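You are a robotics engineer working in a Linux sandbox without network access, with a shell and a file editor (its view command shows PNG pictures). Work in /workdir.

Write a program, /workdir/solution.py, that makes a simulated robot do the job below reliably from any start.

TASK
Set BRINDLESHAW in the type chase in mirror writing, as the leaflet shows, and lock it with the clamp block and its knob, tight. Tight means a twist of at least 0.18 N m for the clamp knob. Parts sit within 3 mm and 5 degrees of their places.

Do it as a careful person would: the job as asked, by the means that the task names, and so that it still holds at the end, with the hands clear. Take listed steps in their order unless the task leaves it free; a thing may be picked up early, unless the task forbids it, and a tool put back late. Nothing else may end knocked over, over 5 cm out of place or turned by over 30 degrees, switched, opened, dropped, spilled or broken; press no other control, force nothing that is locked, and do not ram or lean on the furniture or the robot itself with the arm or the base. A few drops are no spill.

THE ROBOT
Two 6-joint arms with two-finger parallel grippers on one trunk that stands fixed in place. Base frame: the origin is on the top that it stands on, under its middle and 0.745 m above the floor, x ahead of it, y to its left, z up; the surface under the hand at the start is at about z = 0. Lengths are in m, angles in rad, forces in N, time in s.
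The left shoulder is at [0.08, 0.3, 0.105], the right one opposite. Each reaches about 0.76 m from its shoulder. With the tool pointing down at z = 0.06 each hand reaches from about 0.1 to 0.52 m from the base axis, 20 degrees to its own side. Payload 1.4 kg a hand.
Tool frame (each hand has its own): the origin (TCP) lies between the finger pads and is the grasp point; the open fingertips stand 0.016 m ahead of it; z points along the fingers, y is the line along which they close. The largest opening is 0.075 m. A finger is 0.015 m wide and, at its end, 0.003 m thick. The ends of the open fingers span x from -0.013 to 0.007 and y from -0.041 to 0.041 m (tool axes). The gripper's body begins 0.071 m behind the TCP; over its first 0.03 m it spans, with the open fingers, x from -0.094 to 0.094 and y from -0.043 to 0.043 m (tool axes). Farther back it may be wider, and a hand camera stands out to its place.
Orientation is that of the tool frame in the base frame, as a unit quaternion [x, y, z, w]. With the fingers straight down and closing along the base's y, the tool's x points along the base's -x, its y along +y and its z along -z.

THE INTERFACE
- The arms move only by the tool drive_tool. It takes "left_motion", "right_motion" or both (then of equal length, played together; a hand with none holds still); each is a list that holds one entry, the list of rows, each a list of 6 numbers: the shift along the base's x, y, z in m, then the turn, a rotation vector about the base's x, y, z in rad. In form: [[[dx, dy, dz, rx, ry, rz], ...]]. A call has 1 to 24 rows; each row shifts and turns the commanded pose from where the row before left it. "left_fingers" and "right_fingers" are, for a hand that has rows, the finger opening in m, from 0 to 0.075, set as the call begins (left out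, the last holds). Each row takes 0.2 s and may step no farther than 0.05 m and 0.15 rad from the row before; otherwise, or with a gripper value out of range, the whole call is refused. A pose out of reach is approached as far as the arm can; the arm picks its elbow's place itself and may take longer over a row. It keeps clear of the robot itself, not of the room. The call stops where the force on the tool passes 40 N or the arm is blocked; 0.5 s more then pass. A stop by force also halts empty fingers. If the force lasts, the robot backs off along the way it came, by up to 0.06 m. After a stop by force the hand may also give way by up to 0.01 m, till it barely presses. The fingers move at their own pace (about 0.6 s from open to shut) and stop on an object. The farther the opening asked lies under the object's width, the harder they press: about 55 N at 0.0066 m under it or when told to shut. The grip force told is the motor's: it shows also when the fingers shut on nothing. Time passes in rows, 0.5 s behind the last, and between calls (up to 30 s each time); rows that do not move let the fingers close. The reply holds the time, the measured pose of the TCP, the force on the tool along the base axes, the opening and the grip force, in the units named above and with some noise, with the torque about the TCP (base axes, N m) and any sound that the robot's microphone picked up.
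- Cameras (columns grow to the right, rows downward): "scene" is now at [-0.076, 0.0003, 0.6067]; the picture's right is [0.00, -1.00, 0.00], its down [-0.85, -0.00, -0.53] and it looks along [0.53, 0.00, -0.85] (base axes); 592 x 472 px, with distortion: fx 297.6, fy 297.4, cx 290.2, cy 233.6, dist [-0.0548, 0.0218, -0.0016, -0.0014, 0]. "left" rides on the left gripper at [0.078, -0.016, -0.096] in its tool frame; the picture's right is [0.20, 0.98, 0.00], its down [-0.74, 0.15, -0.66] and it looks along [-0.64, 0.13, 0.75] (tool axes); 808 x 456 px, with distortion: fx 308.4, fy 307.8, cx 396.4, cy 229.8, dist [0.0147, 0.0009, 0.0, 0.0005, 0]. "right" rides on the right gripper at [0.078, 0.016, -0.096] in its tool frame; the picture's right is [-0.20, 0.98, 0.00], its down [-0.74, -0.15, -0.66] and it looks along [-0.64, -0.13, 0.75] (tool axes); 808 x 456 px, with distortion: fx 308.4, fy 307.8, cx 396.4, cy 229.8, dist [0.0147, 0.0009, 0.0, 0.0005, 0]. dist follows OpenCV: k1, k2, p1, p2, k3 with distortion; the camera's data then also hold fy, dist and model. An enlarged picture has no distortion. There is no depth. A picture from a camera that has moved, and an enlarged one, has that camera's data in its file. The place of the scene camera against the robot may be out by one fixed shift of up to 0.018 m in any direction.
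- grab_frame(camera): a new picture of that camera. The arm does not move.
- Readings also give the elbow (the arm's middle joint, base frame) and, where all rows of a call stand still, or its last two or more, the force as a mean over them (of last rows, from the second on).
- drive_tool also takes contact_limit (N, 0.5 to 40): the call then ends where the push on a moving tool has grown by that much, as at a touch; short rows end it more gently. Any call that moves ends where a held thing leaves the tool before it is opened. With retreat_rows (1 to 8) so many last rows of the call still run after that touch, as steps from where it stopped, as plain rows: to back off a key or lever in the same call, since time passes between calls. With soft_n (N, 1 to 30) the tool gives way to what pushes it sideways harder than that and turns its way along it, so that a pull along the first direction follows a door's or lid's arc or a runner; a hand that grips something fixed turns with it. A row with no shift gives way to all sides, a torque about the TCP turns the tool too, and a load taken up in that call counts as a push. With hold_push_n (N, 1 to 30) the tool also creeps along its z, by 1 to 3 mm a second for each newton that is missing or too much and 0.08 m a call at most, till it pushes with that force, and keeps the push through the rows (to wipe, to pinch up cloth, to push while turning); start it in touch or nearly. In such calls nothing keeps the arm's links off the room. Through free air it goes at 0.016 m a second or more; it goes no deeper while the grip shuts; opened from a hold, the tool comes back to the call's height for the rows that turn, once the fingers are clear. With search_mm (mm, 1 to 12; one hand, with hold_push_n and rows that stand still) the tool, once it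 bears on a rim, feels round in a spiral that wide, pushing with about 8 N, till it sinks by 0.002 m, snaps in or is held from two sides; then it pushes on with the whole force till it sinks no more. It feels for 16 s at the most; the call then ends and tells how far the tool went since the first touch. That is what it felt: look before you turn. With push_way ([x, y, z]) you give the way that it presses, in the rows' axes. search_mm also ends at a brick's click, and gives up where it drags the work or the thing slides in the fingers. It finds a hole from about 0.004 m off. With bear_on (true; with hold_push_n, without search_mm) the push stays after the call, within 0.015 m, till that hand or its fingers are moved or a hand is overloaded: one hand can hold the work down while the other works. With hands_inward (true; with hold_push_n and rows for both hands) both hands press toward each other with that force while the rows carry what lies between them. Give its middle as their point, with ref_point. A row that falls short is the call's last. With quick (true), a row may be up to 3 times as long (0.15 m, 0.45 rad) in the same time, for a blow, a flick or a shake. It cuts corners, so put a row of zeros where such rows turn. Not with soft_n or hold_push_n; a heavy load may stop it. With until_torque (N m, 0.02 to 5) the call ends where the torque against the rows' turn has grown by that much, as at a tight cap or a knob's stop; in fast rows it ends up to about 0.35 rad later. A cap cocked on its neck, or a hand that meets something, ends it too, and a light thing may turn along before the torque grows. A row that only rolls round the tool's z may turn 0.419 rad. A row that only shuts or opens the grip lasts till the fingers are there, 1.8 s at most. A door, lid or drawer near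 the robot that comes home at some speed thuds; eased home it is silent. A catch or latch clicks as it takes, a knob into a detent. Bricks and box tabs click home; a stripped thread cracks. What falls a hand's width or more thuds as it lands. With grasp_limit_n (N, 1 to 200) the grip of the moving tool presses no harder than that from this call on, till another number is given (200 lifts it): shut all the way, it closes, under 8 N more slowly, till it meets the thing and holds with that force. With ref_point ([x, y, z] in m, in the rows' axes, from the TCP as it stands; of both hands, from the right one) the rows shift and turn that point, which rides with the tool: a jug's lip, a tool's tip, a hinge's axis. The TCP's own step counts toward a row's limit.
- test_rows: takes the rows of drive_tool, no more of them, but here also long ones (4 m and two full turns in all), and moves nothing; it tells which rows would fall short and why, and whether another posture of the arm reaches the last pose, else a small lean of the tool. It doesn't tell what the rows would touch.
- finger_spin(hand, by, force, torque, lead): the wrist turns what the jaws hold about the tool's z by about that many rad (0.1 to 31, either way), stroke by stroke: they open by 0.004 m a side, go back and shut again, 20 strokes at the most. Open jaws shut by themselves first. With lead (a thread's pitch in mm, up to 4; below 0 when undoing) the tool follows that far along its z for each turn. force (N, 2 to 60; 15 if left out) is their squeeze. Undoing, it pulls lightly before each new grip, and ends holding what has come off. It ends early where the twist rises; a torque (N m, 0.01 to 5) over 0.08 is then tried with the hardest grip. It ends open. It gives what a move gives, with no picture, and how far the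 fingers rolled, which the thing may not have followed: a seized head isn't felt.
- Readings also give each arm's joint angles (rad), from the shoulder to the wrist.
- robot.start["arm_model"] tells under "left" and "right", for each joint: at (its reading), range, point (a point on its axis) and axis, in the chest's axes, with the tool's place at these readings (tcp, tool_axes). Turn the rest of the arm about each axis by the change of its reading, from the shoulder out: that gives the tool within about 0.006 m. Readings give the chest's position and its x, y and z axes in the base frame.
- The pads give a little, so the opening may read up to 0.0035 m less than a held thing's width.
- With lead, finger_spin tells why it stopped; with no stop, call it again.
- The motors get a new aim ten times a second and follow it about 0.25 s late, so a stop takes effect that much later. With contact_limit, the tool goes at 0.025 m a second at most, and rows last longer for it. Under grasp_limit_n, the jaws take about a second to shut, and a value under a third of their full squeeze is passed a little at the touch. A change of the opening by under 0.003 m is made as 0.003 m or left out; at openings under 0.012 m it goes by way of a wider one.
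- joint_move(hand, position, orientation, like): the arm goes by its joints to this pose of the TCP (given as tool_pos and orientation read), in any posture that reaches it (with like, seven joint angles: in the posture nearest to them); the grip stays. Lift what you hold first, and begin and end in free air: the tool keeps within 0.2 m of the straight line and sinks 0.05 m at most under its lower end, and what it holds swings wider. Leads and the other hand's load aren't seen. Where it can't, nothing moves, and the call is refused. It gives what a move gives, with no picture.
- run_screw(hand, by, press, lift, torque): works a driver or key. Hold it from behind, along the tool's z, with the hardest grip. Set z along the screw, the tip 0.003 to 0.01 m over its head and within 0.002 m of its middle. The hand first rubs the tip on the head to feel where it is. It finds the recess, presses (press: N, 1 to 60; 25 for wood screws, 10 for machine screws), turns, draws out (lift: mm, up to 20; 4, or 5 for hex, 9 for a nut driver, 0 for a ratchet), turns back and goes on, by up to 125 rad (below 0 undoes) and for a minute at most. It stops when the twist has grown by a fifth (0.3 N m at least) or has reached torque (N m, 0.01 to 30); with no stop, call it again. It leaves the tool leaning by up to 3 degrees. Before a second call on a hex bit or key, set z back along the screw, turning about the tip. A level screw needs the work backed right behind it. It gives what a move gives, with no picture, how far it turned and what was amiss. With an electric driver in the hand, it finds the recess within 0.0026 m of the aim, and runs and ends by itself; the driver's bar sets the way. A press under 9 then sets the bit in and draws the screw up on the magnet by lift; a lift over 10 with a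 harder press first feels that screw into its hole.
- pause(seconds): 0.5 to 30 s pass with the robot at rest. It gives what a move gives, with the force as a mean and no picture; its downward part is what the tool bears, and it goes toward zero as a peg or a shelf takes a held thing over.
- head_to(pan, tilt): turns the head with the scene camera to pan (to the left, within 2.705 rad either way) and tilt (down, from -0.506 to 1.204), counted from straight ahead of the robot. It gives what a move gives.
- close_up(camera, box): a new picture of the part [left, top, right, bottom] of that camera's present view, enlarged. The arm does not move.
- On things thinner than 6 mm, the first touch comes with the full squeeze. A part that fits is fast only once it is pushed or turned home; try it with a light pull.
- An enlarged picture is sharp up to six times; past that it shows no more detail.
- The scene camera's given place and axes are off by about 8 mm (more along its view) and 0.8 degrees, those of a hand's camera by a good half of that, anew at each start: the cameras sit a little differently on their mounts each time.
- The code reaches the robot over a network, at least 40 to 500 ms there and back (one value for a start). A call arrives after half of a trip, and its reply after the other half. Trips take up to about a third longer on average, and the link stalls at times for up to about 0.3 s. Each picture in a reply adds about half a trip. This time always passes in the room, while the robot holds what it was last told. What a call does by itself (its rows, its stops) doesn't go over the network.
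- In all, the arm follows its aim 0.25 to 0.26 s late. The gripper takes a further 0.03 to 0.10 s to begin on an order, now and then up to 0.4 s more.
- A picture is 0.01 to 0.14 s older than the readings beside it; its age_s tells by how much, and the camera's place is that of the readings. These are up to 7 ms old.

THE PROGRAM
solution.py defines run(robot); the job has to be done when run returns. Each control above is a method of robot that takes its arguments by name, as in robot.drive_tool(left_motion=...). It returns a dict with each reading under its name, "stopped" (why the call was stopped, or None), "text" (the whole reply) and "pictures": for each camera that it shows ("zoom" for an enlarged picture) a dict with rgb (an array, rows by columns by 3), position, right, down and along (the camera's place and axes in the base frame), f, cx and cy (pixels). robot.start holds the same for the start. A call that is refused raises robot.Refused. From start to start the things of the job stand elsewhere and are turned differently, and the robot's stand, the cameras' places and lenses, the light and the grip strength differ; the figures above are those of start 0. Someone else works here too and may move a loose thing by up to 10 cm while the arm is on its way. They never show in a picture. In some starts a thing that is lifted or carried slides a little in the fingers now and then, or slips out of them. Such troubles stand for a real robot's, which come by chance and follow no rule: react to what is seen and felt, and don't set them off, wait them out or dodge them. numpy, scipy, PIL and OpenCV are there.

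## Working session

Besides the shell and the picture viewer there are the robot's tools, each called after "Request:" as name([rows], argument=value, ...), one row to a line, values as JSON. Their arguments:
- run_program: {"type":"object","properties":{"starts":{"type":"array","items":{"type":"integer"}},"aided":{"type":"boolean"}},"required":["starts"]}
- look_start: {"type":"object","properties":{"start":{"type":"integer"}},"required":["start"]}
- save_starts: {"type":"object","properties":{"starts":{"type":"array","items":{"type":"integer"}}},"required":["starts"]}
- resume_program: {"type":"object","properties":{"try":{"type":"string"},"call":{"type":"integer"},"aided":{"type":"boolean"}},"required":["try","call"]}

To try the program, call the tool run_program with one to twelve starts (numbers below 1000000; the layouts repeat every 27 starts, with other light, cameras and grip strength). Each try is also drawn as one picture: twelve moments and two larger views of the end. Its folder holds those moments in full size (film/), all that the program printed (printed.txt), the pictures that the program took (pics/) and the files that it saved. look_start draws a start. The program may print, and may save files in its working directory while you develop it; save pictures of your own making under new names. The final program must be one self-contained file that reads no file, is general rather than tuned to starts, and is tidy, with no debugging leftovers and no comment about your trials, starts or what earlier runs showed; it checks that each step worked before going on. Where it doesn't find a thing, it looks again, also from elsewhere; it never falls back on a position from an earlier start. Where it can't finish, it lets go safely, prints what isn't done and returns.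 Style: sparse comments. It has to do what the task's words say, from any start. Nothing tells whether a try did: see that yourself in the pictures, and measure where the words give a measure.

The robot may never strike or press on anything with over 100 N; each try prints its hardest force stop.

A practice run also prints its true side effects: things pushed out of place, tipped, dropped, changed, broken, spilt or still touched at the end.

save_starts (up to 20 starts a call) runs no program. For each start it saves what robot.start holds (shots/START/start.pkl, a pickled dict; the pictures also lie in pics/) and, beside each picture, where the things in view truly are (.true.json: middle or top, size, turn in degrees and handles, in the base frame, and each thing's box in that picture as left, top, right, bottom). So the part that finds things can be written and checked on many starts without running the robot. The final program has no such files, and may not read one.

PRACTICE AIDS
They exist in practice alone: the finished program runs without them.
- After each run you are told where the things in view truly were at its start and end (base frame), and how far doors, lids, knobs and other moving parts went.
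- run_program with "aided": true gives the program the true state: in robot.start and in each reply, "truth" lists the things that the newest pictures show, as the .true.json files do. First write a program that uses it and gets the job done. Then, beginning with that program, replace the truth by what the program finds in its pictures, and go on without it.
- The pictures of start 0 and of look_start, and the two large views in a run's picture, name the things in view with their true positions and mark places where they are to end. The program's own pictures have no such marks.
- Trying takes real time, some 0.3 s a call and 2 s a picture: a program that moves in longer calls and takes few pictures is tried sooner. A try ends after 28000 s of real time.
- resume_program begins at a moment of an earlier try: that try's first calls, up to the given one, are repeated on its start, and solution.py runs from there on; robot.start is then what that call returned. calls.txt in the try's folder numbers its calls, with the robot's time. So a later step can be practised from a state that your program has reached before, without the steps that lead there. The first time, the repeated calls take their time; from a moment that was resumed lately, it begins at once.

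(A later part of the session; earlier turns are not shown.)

```bash
cd /workdir && cat src/kin.py src/view.py src/solids.py src/world.py
```

```text
import math
from collections import Counter, namedtuple
from contextlib import suppress
from copy import copy
from functools import lru_cache
from itertools import permutations, takewhile

import cv2
import numpy as np
from scipy.ndimage import gaussian_filter1d, maximum_filter1d
from scipy.spatial.transform import Rotation

MM = 0.001
SIDE = {"left": 1.0, "right": -1.0}
SHOULDER_R, SHOULDER_Z = 0.02, 0.105
UPPER, FORE, FORE_BEND, WRIST = 0.264, 0.25224, 0.2402, 0.0739
TCP_X, TCP_Z = 0.0441, 0.1663
Q_LOW = np.array([-2.583, -1.535, 0.26, -1.535, 0.035, -2.059])
Q_HIGH = np.array([3.019, 2.059, 3.054, 1.535, 3.106, 2.059])


def rot(v):
    return cv2.Rodrigues(np.asarray(v, float))[0]


def rotvec(m):
    return Rotation.from_matrix(m[:3, :3]).as_rotvec()


def pose(p=(0, 0, 0), r=(0, 0, 0)):
    t = np.eye(4)
    t[:3, :3] = r if np.ndim(r) == 2 else rot(r)
    t[:3, 3] = p
    return t


def inv(t):
    return pose(-t[:3, :3].T @ t[:3, 3], t[:3, :3].T)


def apply(t, p):
    return np.asarray(p, float) @ t[:3, :3].T + t[:3, 3]


def chain(hand, q):
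    s = SIDE[hand]
    base = pose((0.06, 0.3 * s, SHOULDER_Z), (0, 0, -s * q[0]))
    upper = base @ pose((SHOULDER_R, 0, 0), (0, q[1], 0))
    fore = upper @ pose((0, 0, UPPER), (0, q[2], 0))
    wrist = fore @ pose((-FORE * math.sin(FORE_BEND), 0, FORE * math.cos(FORE_BEND)), (0, q[3], 0))
    swing = wrist @ pose((0, 0, WRIST), (-s * (q[4] - math.pi / 2), 0, 0))
    roll = swing @ pose(r=(0, 0, -s * q[5]))
    return base, upper, fore, wrist, swing, roll, roll @ pose((TCP_X, 0, TCP_Z))


def forward(hand, q):
    return chain(hand, q)[-1]


def inverse(hand, t):
    """The joints for a tool pose; the arm is stretched out if the pose is beyond its reach."""
    s = SIDE[hand]
    w = apply(t, (-TCP_X, 0, -TCP_Z)) - (0.06, 0.3 * s, SHOULDER_Z)
    heading = math.atan2(w[1], w[0])
    m = rot((0, 0, -heading)) @ t[:3, :3]
    pitch = math.atan2(m[0, 2], m[2, 2]) % (2 * math.pi)
    swing = -math.asin(np.clip(m[1, 2], -1, 1))
    roll = math.atan2(m[1, 0], m[1, 1])
    r = math.hypot(w[0], w[1]) - SHOULDER_R - WRIST * math.sin(pitch)
    z = w[2] - WRIST * math.cos(pitch)
    c = np.clip((r * r + z * z - UPPER ** 2 - FORE ** 2) / (2 * UPPER * FORE), -1, 1)
    bend = math.acos(c)
    lift = math.atan2(r, z) - math.atan2(FORE * math.sin(bend), UPPER + FORE * c)
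    elbow = bend + FORE_BEND
    return np.array([-s * heading, lift, elbow, pitch - lift - elbow, math.pi / 2 - s * swing, -s * roll])


class View:
    """A picture, seen from where its camera is believed to be."""

    def __init__(self, pic, camera):
        self.camera = camera
        self.rgb = np.asarray(pic["rgb"], np.float32)
        self.root = np.sqrt(self.rgb + 8)
        self.h, self.w = self.rgb.shape[:2]
        self.f = np.array([pic["f"], pic.get("fy", pic["f"])])
        self.c = np.array([pic["cx"], pic["cy"]])
        self.dist = np.array(pic.get("dist", np.zeros(5)), float)
        self.hidden = np.zeros((self.h, self.w), np.float32)

    @property
    def eye(self):
        return self.camera.eye

    def pixels(self, p):
        z = np.maximum(p[..., 2], 1e-3)
        x, y = p[..., 0] / z, p[..., 1] / z
        k1, k2, p1, p2 = self.dist[:4]
        r = np.minimum(x * x + y * y, 4.0)
        g = 1 + k1 * r + k2 * r * r
        return np.stack([x * g + 2 * p1 * x * y + p2 * (r + 2 * x * x),
                         y * g + p1 * (r + 2 * y * y) + 2 * p2 * x * y], -1) * self.f + self.c

    def project(self, p):
        return self.pixels(apply(inv(self.eye), p))

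    def on_level(self, uv, z):
        k = np.array([[self.f[0], 0, self.c[0]], [0, self.f[1], self.c[1]], [0, 0, 1]])
        xy = cv2.undistortPoints(np.asarray(uv, float).reshape(-1, 1, 2), k, self.dist).reshape(-1, 2)
        eye = self.eye
        d = np.column_stack([xy, np.ones(len(xy))]) @ eye[:3, :3].T
        return eye[:3, 3] + d * ((z - eye[2, 3]) / np.minimum(d[:, 2], -1e-3))[:, None]

    def inside(self, uv, margin=0.0):
        u, v = uv[..., 0], uv[..., 1]
        return (u > margin) & (u < self.w - 1 - margin) & (v > margin) & (v < self.h - 1 - margin)

    def sample(self, uv, image):
        uv = np.clip(uv, -1e4, 1e4).astype(np.float32)
        return cv2.remap(image, uv[..., 0], uv[..., 1], cv2.INTER_LINEAR)

    def colours(self, points, blur=0.0):
        """The colours at a grid of points in the room, and which of them are in view."""
        uv = self.project(points)
        rgb = cv2.GaussianBlur(self.rgb, (0, 0), blur) if blur > 0.5 else self.rgb
        return self.sample(uv, rgb), self.inside(uv, 1) & (self.sample(uv, self.hidden) < 0.5)

    def hide(self, solids):
        uv = np.stack(np.meshgrid(np.arange(2, self.w, 5), np.arange(2, self.h, 5)), -1)
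        hit = shadowed(self.on_level(uv, 0.02), self.eye[:3, 3], solids).reshape(uv.shape[:2])
        self.hidden = np.maximum(self.hidden, cv2.resize(hit.astype(np.float32), (self.w, self.h)))


# Solids are boxes (frame, low corner, high corner).
CARD_WIDTH, CARD_SLANT, CARD_FOOT, CARD_HEIGHT = 0.42, 0.297, 0.0965, 0.265
CARD_FACE = pose((0, -CARD_FOOT, 0), (-math.acos(CARD_HEIGHT / CARD_SLANT), 0, 0))
MAST = [(np.eye(4), (-0.05, -0.05, 0), (0.05, 0.05, 0.045)),
        (pose(r=(0, -0.33, 0)), (-0.025, -0.022, 0), (0.04, 0.022, 0.5))]
LINKS = ((0, (-0.045, -0.04, -0.105), (0.055, 0.04, 0.04)),
         (1, (-0.036, -0.04, 0), (0.036, 0.04, 0.17)),
         (1, (-0.04, -0.052, 0.17), (0.04, 0.052, 0.30)),
         (2, (-0.09, -0.045, -0.03), (0.0, 0.045, 0.10)),
         (2, (-0.092, -0.038, 0.10), (-0.028, 0.038, 0.275)),
         (3, (-0.035, -0.04, 0), (0.065, 0.04, 0.10)),
         (6, (-0.078, -0.034, -0.15), (-0.01, 0.034, -0.08)),
         (6, (-0.094, -0.045, -0.101), (0.01, 0.045, -0.06)),
         (6, (0.01, -0.034, -0.122), (0.1, 0.034, -0.078)))


def card_solids(t):
    return [(t @ CARD_FACE, (-CARD_WIDTH / 2, 0, 0), (CARD_WIDTH / 2, 0.05, CARD_SLANT)),
            (t, (-CARD_WIDTH / 2, 0, 0), (CARD_WIDTH / 2, CARD_FOOT, 0.19))]


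def arm_solids(hand, q, opening):
    frames = chain(hand, q)
    side = opening / 2
    return [(frames[k], low, high) for k, low, high in LINKS] + [
        (frames[6], (-0.062, -side - 0.034, -0.08), (0.007, side + 0.034, -0.035)),
        (frames[6], (-0.04, -side - 0.016, -0.035), (0.007, side + 0.016, -0.008)),
        (frames[6], (-0.018, -side - 0.007, -0.008), (0.007, side + 0.007, 0.016))]


def grown(solids, by):
    return [(frame, np.subtract(low, by), np.add(high, by)) for frame, low, high in solids]


def solids_of(name, t):
    if name == "card":
        return card_solids(t)
    if name == "chase":
        walls = [(t @ pose(r=(0, 0, a)), low, (CHASE_END, WALL_OUT, WALL_TOP)) for a in (0, math.pi)
                 for low in ((-CHASE_END, WALL_IN, 0), (CHANNEL_END, -WALL_OUT, 0))]
        return [(t, (-CHASE_END, -CHASE_SIDE, 0), (CHASE_END, CHASE_SIDE, FLOOR)), *walls,
                (t, (STUD_X - STUD_R, -STUD_R, 0), (STUD_X + STUD_R, STUD_R, STUD_TOP))]
    x, y, z = size_of(name)
    if name in WIDTH:
        return [(t, (-x / 2, -y / 2, 0), (x / 2, y / 2, SHOULDER)),
                (t, (1.5 * MM - x / 2, 2.2 * MM - y / 2, SHOULDER), (x / 2 - 1.5 * MM, y / 2 - 2.2 * MM, z))]
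    return [(t, (-x / 2, -y / 2, 0), (x / 2, y / 2, z))]


@lru_cache(None)
def skin(low, high):
    sides = [np.linspace(a, b, int((b - a) / 0.035) + 2) for a, b in zip(low, high)]
    p = np.stack(np.meshgrid(*sides), -1).reshape(-1, 3)
    return p[((p == low) | (p == high)).any(1)]


def points_of(solids):
    return np.vstack([apply(frame, skin(tuple(low), tuple(high))) for frame, low, high in solids])


def distance(points, solids):
    """The least distance from the points to the solids; below zero inside one."""
    least = 1.0
    for frame, low, high in solids:
        p = (points - frame[:3, 3]) @ frame[:3, :3]
        out = np.maximum(low - p, p - high)
        least = min(least, (np.linalg.norm(np.maximum(out, 0), axis=1) + np.minimum(out.max(1), 0)).min())
    return least


class Trouble(Exception):
    pass


class NotFound(Trouble):
    pass


def standing(shift, turn):
    return np.array([shift, shift, 0.3 * MM, 0.004, 0.004, turn])


def lift(z):
    return pose((0, 0, z))


def yaw_of(t):
    return math.atan2(t[1, 0], t[0, 0])


class World:
    """One Gaussian belief over the errors of the arms and the head and the poses of the things."""
    NOISE = np.diag([0.25 * MM] * 3 + [0.003] * 3) ** 2

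    def __init__(self):
        self.value, self.slot, self.cov = {}, {}, np.zeros((0, 0))

    def __getitem__(self, name):
        return self.value[name]

    def __contains__(self, name):
        return name in self.value

    def things(self):
        return {name: t for name, t in self.value.items() if isinstance(name, str)}

    def put(self, name, value, spread):
        if name not in self.slot:
            self.slot[name] = slice(len(self.cov), len(self.cov) + 6)
            self.cov = np.pad(self.cov, (0, 6))
        s = self.slot[name]
        self.cov[s], self.cov[:, s] = 0, 0
        self.cov[s, s] = np.diag(spread) ** 2
        self.value[name] = value

    def loosen(self, name, spread, keep=1.0):
        s = self.slot[name]
        self.cov[s] *= keep
        self.cov[:, s] *= keep
        self.cov[s, s] += np.diag(spread) ** 2

    def forget(self, name):
        self.value.pop(name, None)

    def seen_from(self, camera, t, name=None):
        """How the pose in which a camera sees a thing at t depends on the belief, and its covariance."""
        h = np.zeros((6, len(self.cov)))
        if name:
            h[:, self.slot[name]] = np.eye(6)
        for key, (speeds, spins) in camera.errors(t[:3, 3]).items():
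            h[:, self.slot[key]] = -np.hstack([speeds @ t[:3, :3], spins @ t[:3, :3]]).T
        return h, h @ self.cov @ h.T + self.NOISE

    def surprise(self, camera, name, fit):
        _, s = self.seen_from(camera, self[name], name)
        d = difference(self[name], fit.pose, np.zeros(3))
        return d @ np.linalg.solve(np.eye(6) + fit.info @ s, fit.info @ d)

    def observe(self, camera, name, fit):
        h, s = self.seen_from(camera, self[name], name)
        after = np.linalg.inv(np.linalg.inv(s) + fit.info)
        gain = self.cov @ h.T @ np.linalg.inv(s)
        step = gain @ after @ (fit.info @ difference(self[name], fit.pose, np.zeros(3)) + fit.pull)
        self.cov -= gain @ (s - after) @ gain.T
        for key, value in self.value.items():
            part = step[self.slot[key]]
            self.value[key] = value + part if value.ndim == 1 else shifted(value, part, np.zeros(3))
            if value.ndim == 1:
                self.loosen(key, 0.1 * np.abs(part))


class Camera:
    def __init__(self, robot, world, name):
        self.robot, self.world, self.name = robot, world, name
        self.whole = View(robot.start["pictures"][name], self)

    def picture(self, at=None, size=0.0):
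        """The whole picture, or a close-up that reaches at least size around a point of the room."""
        if at is None:
            return self.robot.grab_frame(camera=self.name)["pictures"][self.name]
        v = self.whole
        depth = max(apply(inv(self.eye), at)[2], 0.05)
        half = np.clip(size * v.f[0] / depth, v.h / 12, v.h / 2 - 1) * np.array([v.w / v.h, 1])
        middle = np.clip(v.project(at), half, (v.w, v.h) - half)
        box = [int(side) for side in np.r_[middle - half, middle + half]]
        return self.robot.close_up(camera=self.name, box=box)["pictures"]["zoom"]


class Head(Camera):
    def __init__(self, robot, world):
        super().__init__(robot, world, "scene")
        self.told = None
        world.put(("head", "shift"), np.zeros(6), [0.008] * 3 + [0.002] * 3)
        world.put(("head", "mount"), np.zeros(6), [0.006, 0.006, 0.012, 0.014, 0.014, 0.014])

    @property
    def eye(self):
        shift, mount = self.world["head", "shift"], self.world["head", "mount"]
        return pose(shift[:3], shift[3:]) @ self.told @ pose(mount[:3], mount[3:])

    def errors(self, point):
        def free(t):
            axes = t[:3, :3].T
            return np.vstack([axes, np.cross(axes, point - t[:3, 3])]), np.vstack([0 * axes, axes])
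        return {("head", "shift"): free(np.eye(4)), ("head", "mount"): free(self.eye)}

    def turn(self, pan):
        self.robot.head_to(pan=pan, tilt=1.05)
        self.robot.pause(seconds=0.5)
        self.world.loosen(("head", "mount"), [0.001] * 3 + [0.003] * 3)

    def view(self, at=None, size=0.0):
        pic = self.picture(at, size)
        u, _, v = np.linalg.svd(np.column_stack([pic["right"], pic["down"], pic["along"]]))
        self.told = pose(pic["position"], u @ v)
        return View(pic, self)


class Arm(Camera):
    """Moves one arm through joint space, allowing for the offsets and the friction of its joints."""
    OFFSET = np.radians([[-0.5, 0.5, 0.5, 2.0, 1.0, 0.0], [1.2, 1.0, 1.2, 2.0, 2.0, 3.0]])
    PLAY = np.array([0.003, 0.002, 0.0025, 0.004, 0.004, 0.004])
    BAND = np.array([0.0046, 0.0092, 0.009, 0.007, 0.0068, 0.0077])

    def __init__(self, robot, world, hand):
        super().__init__(robot, world, hand)
        world.put((hand, "offset"), *self.OFFSET.copy())
        world.put((hand, "play"), np.zeros(6), self.PLAY)
        self.q = np.delete(robot.start[hand + "_joint angles"], 2)
        self.read(robot.start)
        self.aim, self.aim_known = self.q.copy(), False
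        self.band, self.sag = self.BAND.copy(), np.zeros(6)
        self.lens, self.calibrated = nominal_lens(hand), False
        self.holds, self.in_hand = None, None

    def read(self, reply):
        h = self.name
        q = inverse(h, pose(reply[h + "_tool_pos"], Rotation.from_quat(reply[h + "_orientation"]).as_matrix()))
        told = np.delete(reply[h + "_joint angles"], 2)
        if np.abs(q - told).max() > 0.02:
            q = told
        moved = np.linalg.norm(q - self.q)
        keep = 0.92 * math.exp(-moved)
        self.world.value[h, "play"] *= keep
        self.world.loosen((h, "play"), self.PLAY * math.sqrt(1 - keep ** 2), keep)
        self.world.loosen((h, "offset"), self.PLAY * 0.2 * math.sqrt(moved))
        self.q, self.opening, self.squeeze = q, reply[h + "_gripper_width"], reply[h + "_grip_force"]
        self.force, self.twist = np.array(reply[h + "_force"]), reply[h + "_ft_torque"][2]

    @property
    def error(self):
        return self.world[self.name, "offset"] + self.world[self.name, "play"]

    @property
    def tool(self):
        return forward(self.name, self.q + self.error)

    @property
    def eye(self):
        return self.tool @ self.lens

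    def errors(self, point):
        s, frames = SIDE[self.name], chain(self.name, self.q + self.error)[:6]
        local = ((0, 0, -s), (0, 1, 0), (0, 1, 0), (0, 1, 0), (-s, 0, 0), (0, 0, -s))
        axes = np.array([f[:3, :3] @ axis for f, axis in zip(frames, local)])
        moves = np.cross(axes, point - np.array([f[:3, 3] for f in frames])), axes
        return {(self.name, "offset"): moves, (self.name, "play"): moves}

    def solids(self, q=None, opening=None):
        q = self.q if q is None else q
        return arm_solids(self.name, q + self.error, round(self.opening if opening is None else opening, 3))

    def joints(self, t):
        return inverse(self.name, t) - self.error

    def drive(self, aims, fingers=None, **options):
        """Plays joint aims as rows, splitting those that are too long. Tells why it stopped, if it did."""
        rows, ends, last, before = [], [], self.aim, forward(self.name, self.aim)
        for aim in np.clip(aims, Q_LOW + 0.015, Q_HIGH - 0.015):
            goal = forward(self.name, aim)
            n = int(max(np.linalg.norm(goal[:3, 3] - before[:3, 3]) / 0.035,
                        np.linalg.norm(rotvec(goal[:3, :3] @ before[:3, :3].T)) / 0.13)) + 1
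            for q in np.linspace(last, aim, n + 1)[1:]:
                t = forward(self.name, q)
                rows.append(np.r_[t[:3, 3] - before[:3, 3], rotvec(t[:3, :3] @ before[:3, :3].T)].tolist())
                ends.append(q)
                before = t
            last = aim
        if fingers is not None:
            options[self.name + "_fingers"] = float(fingers)
        for k in range(0, len(rows), 24):
            reply = self.robot.drive_tool(**{self.name + "_motion": [rows[k:k + 24]]}, **options)
            self.read(reply)
            self.aim = ends[k:k + 24][-1]
            stop = reply["stopped"] or next((key for key in reply if "out of reach" in key), None)
            if not stop and np.abs(self.aim - self.q).max() > 0.12:
                stop = "the arm did not follow"
            if stop:
                note("STOPPED", stop, (self.aim - self.q) * 1e3)
                self.aim, self.aim_known = self.q.copy(), False
                return stop
        return None

    def reset_aim(self):
        """Rows are relative; in free air this ties them to a known pose again."""
        if not self.aim_known:
            aim = np.clip(self.q, Q_LOW + 0.03, Q_HIGH - 0.03)
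            t = forward(self.name, aim)
            try:
                self.read(self.robot.joint_move(hand=self.name, position=t[:3, 3].tolist(), like=np.insert(aim, 2, 0).tolist(),
                                                orientation=Rotation.from_matrix(t[:3, :3]).as_quat().tolist()))
                self.aim, self.aim_known = aim, True
                note("reset aim", (self.q - aim) * 1e3)
            except self.robot.Refused as e:
                note("RESET REFUSED", str(e))

    def move(self, aims, **options):
        stop = self.drive(aims, **options)
        if stop:
            raise Trouble(stop)

    def lead(self, way):
        return self.sag + np.sign(way) * self.band

    def straight(self, t, pace=0.005):
        """Joint aims for a straight way from where the tool is to t, each leading its joint by the friction."""
        here = self.tool
        turn = rotvec(t[:3, :3] @ here[:3, :3].T)
        n = int(max(np.linalg.norm(t[:3, 3] - here[:3, 3]) / pace, np.linalg.norm(turn) / (8 * pace))) + 1
        qs = [self.joints(pose(here[:3, 3] + s * (t[:3, 3] - here[:3, 3]), rot(s * turn) @ here[:3, :3]))
              for s in np.arange(1, n + 1) / n]
        way = (qs[-1] - self.q) * (np.abs(qs[-1] - self.q) > 0.003)
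        return [q + self.lead(way) for q in qs + qs[-1:]]

    def along(self, poses):
        """Joint aims through a series of tool poses."""
        qs = np.array([self.joints(t) for t in poses])
        ways = np.gradient(qs, axis=0)
        aims = qs + self.sag + self.band * np.tanh(ways / 0.002)
        return [*aims, aims[-1]]

    def line(self, t, pace=0.005, **options):
        self.move(self.straight(t, pace), **options)

    def settle(self, t, tolerance=0.6 * MM, tries=4):
        """Brings the tool down to rest at t, each joint always arriving from the same side."""
        goal = self.joints(t)
        way = goal - self.joints(lift(0.012) @ t)
        way[[0, 4, 5]] = 0.02, 0.03, 0.03
        way = np.sign(way) * np.maximum(np.abs(way), 0.02)
        for _ in range(tries):
            goal = self.joints(t)
            back = goal - way + self.lead(-way)
            self.move([back, back] + [goal - s * way + self.lead(way) for s in (0.75, 0.5, 0.25, 0, 0)])
            late = np.clip(goal - self.q, -0.008, 0.008)
            self.sag += 0.3 * late
            self.band = np.clip(self.band + 0.1 * np.sign(way) * late, 0.5 * self.BAND, 1.6 * self.BAND)
            miss = (self.tool - t)[:3, 3]
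            note("settle", miss * 1e3, late * 1e3)
            if np.linalg.norm(miss[:2]) < tolerance:
                break

    def relax(self):
        self.drive([self.q + self.sag] * 2)

    def grip(self, opening, rows=4, **options):
        return self.drive([self.aim] * rows, fingers=opening, **options)

    def view(self, at=None, size=0.0):
        view = View(self.picture(at, size), self)
        view.hidden = finger_mask(view, self.tool, self.opening)
        return view

    def calibrate(self):
        """Finds where the camera sits on the hand from the fingertips in its picture."""
        view = View(self.picture(apply(self.tool, (0, 0, 0.008)), 0.033), self)
        cov = np.diag([0.005] * 3 + [0.012] * 3) ** 2
        fit = track([view], lambda eye: finger_edges(self.opening), self.tool, cov, self.lens[:3, 3], 70)
        note("lens", fit.support, difference(self.tool, fit.pose, np.zeros(3)) * U)
        if fit.support > 0.7:
            self.lens, self.calibrated = inv(fit.pose) @ self.eye, True
```

```bash
cd /workdir && cat src/sight.py src/track.py
```

```text
HALF_TURN = pose(r=(0, 0, math.pi))
TRAY_FLOOR = 4 * MM
SYMMETRIC = "IHSN"
SPOTTERS = {"chase": (spot_chase, 0.13), "block": (spot_block, 0.06), "knob": (spot_knob, 0.045)}
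EVERYTHING = {*WIDTH, *SPOTTERS, "card"}
SPOT_ERROR = {"chase": (0.012, 0.005, 0.05), "card": (0.015, 0.015, 0.04), "block": (0.005, 0.004, 0.1),
              "knob": (0.004, 0.004, 0.08)}
# Places that are lighter on a part than on the same part turned by half a turn.
LIGHT_MARKS = {"block": np.column_stack([ring(-HOLE_X, 1.5 * MM, 6), np.full(6, BLOCK[2])]),
               "chase": np.vstack([np.linspace((STUD_X, 0, 0.026), (STUD_X, 0, 0.038), 12),
                                   np.linspace((-0.03, -0.029, FLOOR), (0.03, -0.029, FLOOR), 12)])}


def apart(a, b):
    return np.linalg.norm(a[:2, 3] - b[:2, 3])


class Sight:
    """Finds and follows the things in the pictures of all three cameras."""

    def __init__(self, robot):
        self.robot, self.world = robot, World()
        self.head = Head(robot, self.world)
        self.arms = [Arm(robot, self.world, hand) for hand in SIDE]
        self.row, self.facing, self.clutter, self.dropped = {}, {}, [], set()

    def missing(self, names):
        known = [*self.world.things(), *self.row, *(arm.holds for arm in self.arms if arm.holds)]
        return set(names) - {part_of(name) for name in known}

    def known_as(self, part):
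        return next((name for name in self.world.things() if part_of(name) == part), None)

    def parts_in_row(self):
        return {name: self.world["chase"] @ t for name, t in self.row.items()} if "chase" in self.world else {}

    def all_things(self):
        return {**self.world.things(), **self.parts_in_row()}

    def look(self, camera, at=None, size=0.0, card=True):
        view = camera.view(at, size)
        solids = MAST + [s for arm in self.arms for s in arm.solids()[:5 if arm is camera else None]]
        view.hide(grown(solids, 0.012) + (card_solids(self.world["card"]) if card and "card" in self.world else []))
        return view

    def hide_held(self, view):
        for arm in self.arms:
            if arm.holds:
                view.hide(grown(solids_of(arm.holds, arm.tool @ arm.in_hand), 1.5 * MM))

    def covers(self, name):
        """The solids that may cover a thing."""
        w, solids = self.world, []
        if "chase" in w and name != "card":
            solids += [s for part, t in self.parts_in_row().items() for s in solids_of(part, t)]
            if name == "chase":
                solids += [s for part, t in w.things().items() if part != name and t[2, 3] > FLOOR / 2 for s in solids_of(part, t)]
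            else:
                solids += solids_of("chase", w["chase"])[1:]
                if not fallen(name):
                    solids.append((w["chase"], (-CHASE_END, -WALL_IN, 0), (CHASE_END, WALL_IN, WALL_TOP)))
        return grown(solids, 0.5 * MM)

    def fit(self, views, name, t, cov, pivot=(0, 0, 0), sides_only=False):
        anchor = self.world["chase"] if name == "chase" and name in self.world else t
        covers = [(inv(anchor) @ frame, low, high) for frame, low, high in self.covers(name)]
        held = name in (arm.holds for arm in self.arms)
        for view in views * (not held):
            self.hide_held(view)

        def model(eye):
            e = edges_of(name, eye)
            if sides_only:
                e = e[np.abs(e[:, 3]) > 0.999]
            elif name in WIDTH and t[2, 3] > FLOOR / 2 and not held:
                # In the chase, only the raised letter stands out.
                e = e[(e[:, 6:] == DARKER).all(1)]
            return e[~shadowed(e[:, :3] + (eye - e[:, :3]) * 0.004, eye, covers)]
        fit = track(views, model, t, cov, pivot, 60)
        show(name, views, model, fit.pose)
        return fit

    def grounded(self, view, name, t):
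        """The pose of a thing that shows at t, moved along the line of sight onto what it stands on."""
        if name in ("chase", "card"):
            return pose((*t[:2, 3], 0), (0, 0, yaw_of(t)))
        size = size_of(name)
        top = view.project(apply(t, (0, 0, size[2])))

        def on(z):
            return pose((*view.on_level(top, z + size[2])[0, :2], z), (0, 0, yaw_of(t)))
        if "chase" in self.world:
            levels = [(FLOOR, 0, CHANNEL_END, 9 * MM), (WALL_TOP, 0, CHASE_END, WALL_OUT + 3 * MM), (FLOOR, 0, CHASE_END, CHASE_SIDE)]
            for z, x, along, across in [(STUD_TOP - 3 * MM, STUD_X, 5 * MM, 5 * MM)] * (name == "knob") + levels:
                p = apply(inv(self.world["chase"]), on(z)[:3, 3])
                if abs(p[0] - x) < along and abs(p[1]) < across:
                    return on(z)
        return on(TRAY_FLOOR * (self.wood_around(view, t, max(size) / 2 + 0.01) > 0.5))

    def take_in(self, view, name, fit):
        w, camera = self.world, view.camera
        if name == "card":
            fit = fit._replace(info=np.linalg.solve(np.eye(6) + 100 * fit.info @ w.NOISE, fit.info), pull=np.zeros(6))
        if name == "knob" and name in w:
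            w.value[name] = w[name] @ pose(r=(0, 0, yaw_of(inv(w[name]) @ fit.pose)))
            w.loosen(name, [0, 0, 0, 0, 0, 0.1])
        if name not in w or w.surprise(camera, name, fit) > 40:
            note("NEW" if name not in w else f"MOVED {w.surprise(camera, name, fit):.0f}", name)
            if name in w and camera in self.arms:
                w.loosen((camera.name, "offset"), 0.2 * Arm.OFFSET[1])
            w.forget(self.known_as(part_of(name)))
            w.put(name, self.grounded(view, name, fit.pose), standing(0.05, 0.3))
            if (fallen(name) or fit.pose[2, 2] < 0.99) and w.surprise(camera, name, fit) > 40:
                note("ASKEW", name, round(w.surprise(camera, name, fit)), rotvec(fit.pose) * 57.3, fit.pose[:3, 3] * 1e3)
                w.put(name, fit.pose, np.repeat((0.05, 0.3), 3))
        w.observe(camera, name, fit)
        self.facing[name] = yaw_of(w[name])
        check(camera, name, w)

    def follow(self, name, views, slack=0.0):
        """Refines a thing's pose, if the views show it about where it is believed to be, or within slack along its x."""
        w, camera = self.world, views[0].camera
        cov = 2 * w.seen_from(camera, w[name], name)[1] + np.diag([slack ** 2, 0, 0, 0, 0, 0])
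        fit = self.fit(views, name, w[name], cov)
        note("follow", name, round(fit.support, 2), round(fit.ends, 2), fit.count, difference(w[name], fit.pose, np.zeros(3)) * U)
        if name == "chase" and fit.ends < 0.42:
            fit = self.fit(views, name, w[name], cov, sides_only=True)
            note("SIDES ONLY", round(fit.support, 2))
        if fit.support < 0.52 or fit.count < 24:
            return False
        self.take_in(views[0], name, fit)
        return True

    def verify(self, name, t, views):
        """The fit of a thing that was spotted at t, or None if its edges are not there."""
        camera, t = views[0].camera, self.grounded(views[0], name, t)
        cov = self.world.seen_from(camera, t)[1]
        along, across, turn = SPOT_ERROR.get(name, (0.001, 0.001, 0.06))
        ray = apply(inv(t), camera.eye[:3, 3])
        ray = np.r_[ray / ray[2], 0, 0, 0]
        cov = np.diag([along ** 2, across ** 2, 1e-7, cov[3, 3], cov[4, 4], turn ** 2]) + cov[2, 2] * np.outer(ray, ray)
        if name == "chase" and self.row and math.cos(yaw_of(t) - self.facing[name]) < 0:
            t, cov = t @ HALF_TURN, cov * np.outer(*[(-1, -1, 1, -1, -1, 1)] * 2)
        fit = self.fit(views, name, t, cov)
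        if name in LIGHT_MARKS and fit.support > 0.4 and not (name == "chase" and self.row):
            contrast = self.mark_contrast(views, name, fit.pose)
            note("contrast", round(float(contrast), 2))
            if abs(contrast) < 0.2:
                return None
            if contrast < 0:
                fit = self.fit(views, name, fit.pose @ HALF_TURN, np.diag(np.diag(cov)) / 4)
        note("verify", camera.name, name, round(fit.support, 2), round(fit.ends, 2), fit.count, difference(t, fit.pose, np.zeros(3)) * U)
        return fit if fit.support > (0.55 if name in WIDTH else 0.6) and fit.ends > 0.42 and fit.count >= 24 else None

    def confirm(self, name, t, views):
        fit = self.verify(name, t, views)
        if fit:
            self.take_in(views[0], name, fit)
        return bool(fit)

    @staticmethod
    def mark_contrast(views, name, t):
        """Above zero if a part lies the way round that t has it."""
        points = np.array([apply(t, LIGHT_MARKS[name]), apply(t @ HALF_TURN, LIGHT_MARKS[name])])
        for view in views:
            rgb, seen = view.colours(points)
            if seen.all(0).sum() >= 6:
                light = np.log(rgb[:, seen.all(0), 0] + 20)
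                return (light[0] - light[1]).mean()
        return 0.0

    @staticmethod
    def wood_around(view, t, radius):
        rgb, seen = view.colours(apply(t, np.column_stack([ring(0, radius, 36), np.zeros(36)]))[None])
        return ((rgb[..., 0] > 1.45 * rgb[..., 2]) & seen).sum() / max(seen.sum(), 1)

    def read_letters(self, view, middle, half, wanted):
        """Takes in the wanted letters that stand around a point and tells which these are."""
        w, eye, fits = self.world, view.eye, {}
        found = read_type(view, TRAY_FLOOR, middle, half)
        turns = [np.exp(1j * yaw_of(t)) for score, ((letter, t), *_) in found if score > 0.6 and letter not in SYMMETRIC + "C"]
        for score, readings in found:
            at = self.grounded(view, *readings[0])
            if not wanted & dict(readings).keys() or any(apart(at, t) < 0.007 for t in self.parts_in_row().values()):
                continue
            tries = []
            for letter, t in readings:
                if letter in SYMMETRIC:
                    if letter not in self.facing and not turns:
                        break
                    if math.cos(yaw_of(t) - self.facing.get(letter, np.angle(sum(turns)))) < 0:
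                        t = t @ HALF_TURN
                fit = self.verify(letter, t, [view])
                if fit:
                    tries.append((fit.support, letter, fit))
            if not tries:
                continue
            _, letter, fit = max(tries)
            doubted = (letter in w and apart(w[letter], at) > 0.05
                       or any(apart(at, t) < 0.015 for other, t in w.things().items() if other != letter))
            if letter in wanted and letter not in self.row and not (doubted and score < 0.7):
                fits.setdefault(letter, fit)
        for letter, fit in fits.items():
            self.take_in(view, letter, fit._replace(pose=view.eye @ inv(eye) @ fit.pose))
        return set(fits)

    def best_lie(self, view, starts, shift, tilt, turn):
        """(score, name, fit) for the best of some guesses (name, pose of the body's middle) at how a part lies."""
        found = []
        for name, middle in starts:
            ray = apply(inv(middle), view.eye[:3, 3])
            ray = np.r_[3 * shift * ray / np.linalg.norm(ray), 0, 0, 0]
            cov = np.diag([shift, shift, shift, tilt, tilt, turn]) ** 2 + np.outer(ray, ray)
            fit = self.fit([view], name, middle @ pose(-body_middle(name)), cov, body_middle(name))
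            # The lie that is believed so far is given up only for a clearly better one.
            kept = name in self.world and (inv(self.world[name]) @ fit.pose)[0, 0] > 0.9
            found.append((fit.count * (fit.support - 0.5) + 3 * kept - 5 * (fit.pose[2, 2] < 0.99), name, fit))
        return max(found, key=lambda f: f[0])

    def find_fallen(self, camera, part, at):
        """Looks for a part that may lie any way up around a point, and tells the name it then goes by."""
        view, found = self.look(camera, at, 0.035 + size_of(part)[0] / 2), []
        if part in WIDTH and part in self.read_letters(view, at, 0.02, set(WIDTH)):
            return part
        for tilts, spread in (([(0, 0)], 0.025), (ring(0, 0.45, 5), 0.15)):
            for lies, turns in (("02", 12), ("4135", 6)):
                _, name, fit = self.best_lie(view, [(part + lies[0], pose(at, (*tilt, 0)) @ pose(r=(0, 0, k * math.pi / 6)))
                                                    for k in range(turns) for tilt in tilts], 3 * MM, spread, 0.18)
                found.append(self.best_lie(view, [(part + lie, fit.pose @ pose(body_middle(name), (0, 0, k * math.pi / 2)))
                                                  for lie in lies for k in range(4)], 0.8 * MM, 0.015, 0.03))
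            _, name, fit = max(found, key=lambda f: f[0])
            if fit.support > 0.75:
                break
        t = fit.pose @ lying(name)
        name = max((part + lie for lie in "012345"), key=lambda name: (t @ inv(lying(name)))[2, 2])
        t, name = t @ inv(lying(name)), name.rstrip("5")
        fit = self.fit([view], name, t, np.diag(np.repeat((0.5 * MM, 0.01), 3)) ** 2)
        note("FALLEN", camera.name, name, [round(f[0]) for f in found].__repr__(), round(fit.support, 2), fit.count, t[:3, 3] * 1e3, rotvec(t) * 57.3)
        others = [t for other, t in self.all_things().items() if other in WIDTH and other != part]
        if fit.support < 0.66 or fit.count < 40 or any(apart(t, other) < 0.011 for other in others):
            return None
        self.take_in(view, name, fit)
        return name

    def scan(self, camera, wanted):
        """Looks for things all over a camera's view and tells which of them it saw."""
        view, seen = self.look(camera, card="card" not in wanted), set()
        if "card" in wanted:
            if camera is self.head and any(self.confirm("card", t, [view]) for _, t in spot_card(view)):
                seen.add("card")
            if "card" in self.world:
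                view.hide(card_solids(self.world["card"]))
        for name, (spot, size) in SPOTTERS.items():
            if name in wanted - self.dropped and any(self.confirm(name, t, [self.look(camera, t[:3, 3], size), view])
                                                     for _, t in spot(view)[:2]):
                seen.add(name)
        if wanted & set(WIDTH):
            for middle, half in spot_warm(view)[:5]:
                seen |= self.read_letters(self.look(camera, middle, half + 0.015), middle, half, wanted - seen)
        view.hide(grown([s for name, t in self.all_things().items() if name in WIDTH
                         for s in solids_of(name, t)], 3 * MM))
        for part in self.missing(wanted) & (self.dropped | WIDTH.keys() & self.facing.keys()):
            spot = SPOTTERS[part][0] if part in SPOTTERS else spot_brass
            if any(self.find_fallen(camera, part, apply(t, (0, 0, 0.015))) for _, t in spot(view)):
                seen.add(part)
        return seen

    def sight_held(self, arm, view, scales=(1, 3, 6)):
        """Refines where the held part sits in the hand; False if it is not seen there."""
        name, t, across, best = arm.holds, arm.tool @ arm.in_hand, abs(arm.in_hand[1, 1]) < 0.5, 0.45
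        view = copy(view)
        view.hidden = finger_mask(view, arm.tool, arm.opening)
        for scale in takewhile(lambda _: best < 0.65, scales):
            spread = np.array([0.8 * MM * scale, 0.5 * MM, 0.8 * MM * scale, 0.01, 0.03 * scale, 0.01])
            if name == "knob":
                spread[[1, 3, 5]] = spread[0], spread[4], 0.1
            elif across:
                spread = spread[[1, 0, 2, 4, 3, 5]]
            fit = self.fit([view], name, t, np.diag(spread) ** 2, (0, 0, 0.017))
            note("held", name, scale, round(fit.support, 2), fit.count, difference(t, fit.pose, np.zeros(3)) * U)
            if fit.support > best + 0.01 * (scale - 1) and fit.count >= 20:
                best, arm.in_hand = fit.support, inv(arm.tool) @ fit.pose
        return best > 0.45


# Edge samples are rows of (point, tangent, colour change to the tangent's left; zeros for any change).
def edge(a, b, step, change=(0, 0, 0), trim=0.0008):
    a, b = np.asarray(a, float), np.asarray(b, float)
    length = np.linalg.norm(b - a)
    n = max(int((length - 2 * trim) / step), 0) + 1
    way = (b - a) / length
    s = (np.arange(n) + 0.5) / n * (length - 2 * trim) + trim
    return np.column_stack([a + s[:, None] * way, np.tile(np.r_[way, change], (n, 1))])


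def shadowed(points, eye, boxes):
    hit = np.zeros(len(points), bool)
    for frame, low, high in boxes:
        back = inv(frame)
        p = apply(back, points)
        d = apply(back, eye) - p
        d[np.abs(d) < 1e-9] = 1e-9
        a, b = (np.asarray(low) - p) / d, (np.asarray(high) - p) / d
        near, far = np.minimum(a, b).max(1), np.maximum(a, b).min(1)
        hit |= (near < far) & (far > 0) & (near < 1)
    return hit


def shifted(t, d, pivot):
    """The pose t after a small shift and turn d, in its own axes and about pivot."""
    m = rot(d[3:])
    return t @ pose(d[:3] + pivot - m @ pivot, m)


def difference(a, b, pivot):
    d = inv(a) @ b
    return np.r_[apply(d, pivot) - pivot, rotvec(d)]


class Scan:
    """Edge strength across each model edge, and how the edges move with the pose."""
    STEP, GRAIN = 0.5, 0.06

    def __init__(self, view, model, t, pivot, cov, widest):
        seen = inv(view.eye) @ t
        e = model(inv(seen)[:3, 3])
        p = apply(seen, e[:, :3])
        uv = view.pixels(p)
        keep = view.inside(uv, 4) & (p[:, 2] > 0.03)
        if keep.any():
            keep &= view.sample(uv[None], view.hidden)[0] < 0.5
        e, p, uv = e[keep], p[keep], uv[keep]
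        self.count, self.crosswise = len(e), np.abs(e[:, 3]) < 0.9
        if not self.count:
            return
        grad = np.stack([view.pixels(p + 1e-5 * seen[:3, k]) - uv for k in range(3)], -1) / 1e-5
        along = np.einsum("nik,nk->ni", grad, e[:, 3:6])
        along /= np.linalg.norm(along, axis=1, keepdims=True) + 1e-9
        self.normal = np.column_stack([along[:, 1], -along[:, 0]])
        g = np.einsum("ni,nik->nk", self.normal, grad)
        self.jac = np.column_stack([g, np.cross(e[:, :3] - pivot, g)])
        self.scale = np.median(np.linalg.norm(g, axis=1))
        spread = np.sqrt(np.einsum("ni,ij,nj->n", self.jac, cov, self.jac))
        self.half = int(np.clip(3 * np.percentile(spread, 97), 3, widest) / self.STEP) + 4
        s = np.arange(-self.half, self.half + 1) * self.STEP
        line = uv[:, None] + self.normal[:, None] * s[:, None]
        colour = sum(view.sample(line + along[:, None] * k, view.root) for k in (-1.5, 0, 1.5)) / 3
        change = gaussian_filter1d(colour, 1.6, axis=1, order=1, mode="nearest") / self.STEP
        signed = np.maximum(np.einsum("nsc,nc->ns", change, e[:, 6:9]), 0)
        strength = np.where(e[:, 6:9].any(1)[:, None], signed, np.linalg.norm(change, axis=2) / 1.7)
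        shown = view.inside(line, 2) & (view.sample(line, view.hidden) < 0.5)
        a, b, c = strength[:, :-2], strength[:, 1:-1], strength[:, 2:]
        self.peak = np.where((b > a) & (b >= c) & shown[:, 1:-1], b * b / (b * b + self.GRAIN ** 2), 0)
        self.peak[self.peak < 0.25] = 0
        self.offset = s[1:-1] + self.STEP * 0.5 * (a - c) / np.minimum(a - 2 * b + c, -1e-6)
        self.peak *= np.sqrt(b / (maximum_filter1d(b, 11, axis=1) + 1e-6))

    def field(self, blur):
        s = (np.arange(self.peak.shape[1]) - self.half + 1) * self.STEP
        out = np.zeros_like(self.peak)
        rows = np.arange(self.count)
        for j in np.argsort(-self.peak, axis=1)[:, :8].T:
            bump = np.exp(-0.5 * ((s - self.offset[rows, j][:, None]) / blur) ** 2)
            out = np.maximum(out, self.peak[rows, j][:, None] * bump)
        return out

    def score(self, field, d):
        j = np.rint(d @ self.jac.T / self.STEP).astype(int) + self.half - 1
        return field[np.arange(self.count), np.clip(j, 0, field.shape[1] - 1)].sum(1)

    def match(self, d, blur):
        miss = self.offset - (self.jac @ d)[:, None]
        w = self.peak * np.exp(-0.5 * np.minimum((miss / blur) ** 2, 60))
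        j = w.argmax(1)
        rows = np.arange(self.count)
        return miss[rows, j], w[rows, j]


# Support is the share of the edges that were found; ends is that share of those which cross the model's x.
Fit = namedtuple("Fit", "pose info pull support ends count")


def track(views, model, t, cov, pivot=(0, 0, 0), widest=30, rounds=3):
    """Fits a model's edges to pictures, from the pose t with covariance cov."""
    pivot = np.asarray(pivot, float)
    rng = np.random.default_rng(0)
    first, prior, open_cov = t, np.linalg.inv(cov), cov
    for turn in range(rounds):
        scans = [s for s in (Scan(v, model, t, pivot, open_cov, widest) for v in views) if s.count]
        count = sum(s.count for s in scans)
        if count < 8:
            return Fit(first, np.zeros((6, 6)), np.zeros(6), 0.0, 0.0, count)
        gone = difference(first, t, pivot)
        worth = min(1.0, 40 / count)
        best, cloud = np.zeros(6), open_cov
        for _ in range(7):
            spread = np.median(np.concatenate([np.einsum("ni,ij,nj->n", s.jac, cloud, s.jac) for s in scans])) ** 0.5
            if spread < 0.7:
                break
            d = best + rng.standard_normal((700, 6)) @ np.linalg.cholesky(cloud).T
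            d[0] = best
            value = worth * sum(s.score(s.field(max(0.9, 0.35 * spread)), d) for s in scans)
            value -= 0.15 * np.einsum("ni,ij,nj->n", d + gone, prior, d + gone)
            top = d[np.argsort(-value)[:30]]
            best = top[:4].mean(0)
            cloud = 0.85 * (top - best).T @ (top - best) / len(top) + 0.1 * cloud
        if turn < rounds - 1:
            fields = [s.field(1.0) for s in scans]
            steps = np.linspace(-3, 3, 121)[:, None]
            for way in np.diag(np.sqrt(np.diag(open_cov))):
                d = best + steps * way
                value = worth * sum(s.score(f, d) for s, f in zip(scans, fields))
                best = d[np.argmax(value - 0.15 * np.einsum("ni,ij,nj->n", d + gone, prior, d + gone))]
        for blur in (2.0, 1.5, 1.2, 1.0, 0.8, 0.8):
            info, pull = np.zeros((6, 6)), np.zeros(6)
            for s in scans:
                miss, w = s.match(best, blur)
                info += (s.jac.T * w) @ s.jac * worth / 0.25
                pull += s.jac.T @ (w * miss) * worth / 0.25
            best = best + np.linalg.solve(info + prior, pull - prior @ (best + gone))
        t = shifted(t, best, pivot)
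        open_cov = np.linalg.inv(info / 300 + prior) + 0.15 * np.diag(np.diag(cov)) * (turn == 0)
    found = np.concatenate([s.match(best, math.hypot(0.8, 0.15 * MM * s.scale))[1] for s in scans])
    ends = found[np.concatenate([s.crosswise for s in scans])]
    return Fit(t, info, prior @ difference(first, t, pivot), found.mean(), ends.sum() / max(len(ends), 8), count)
```

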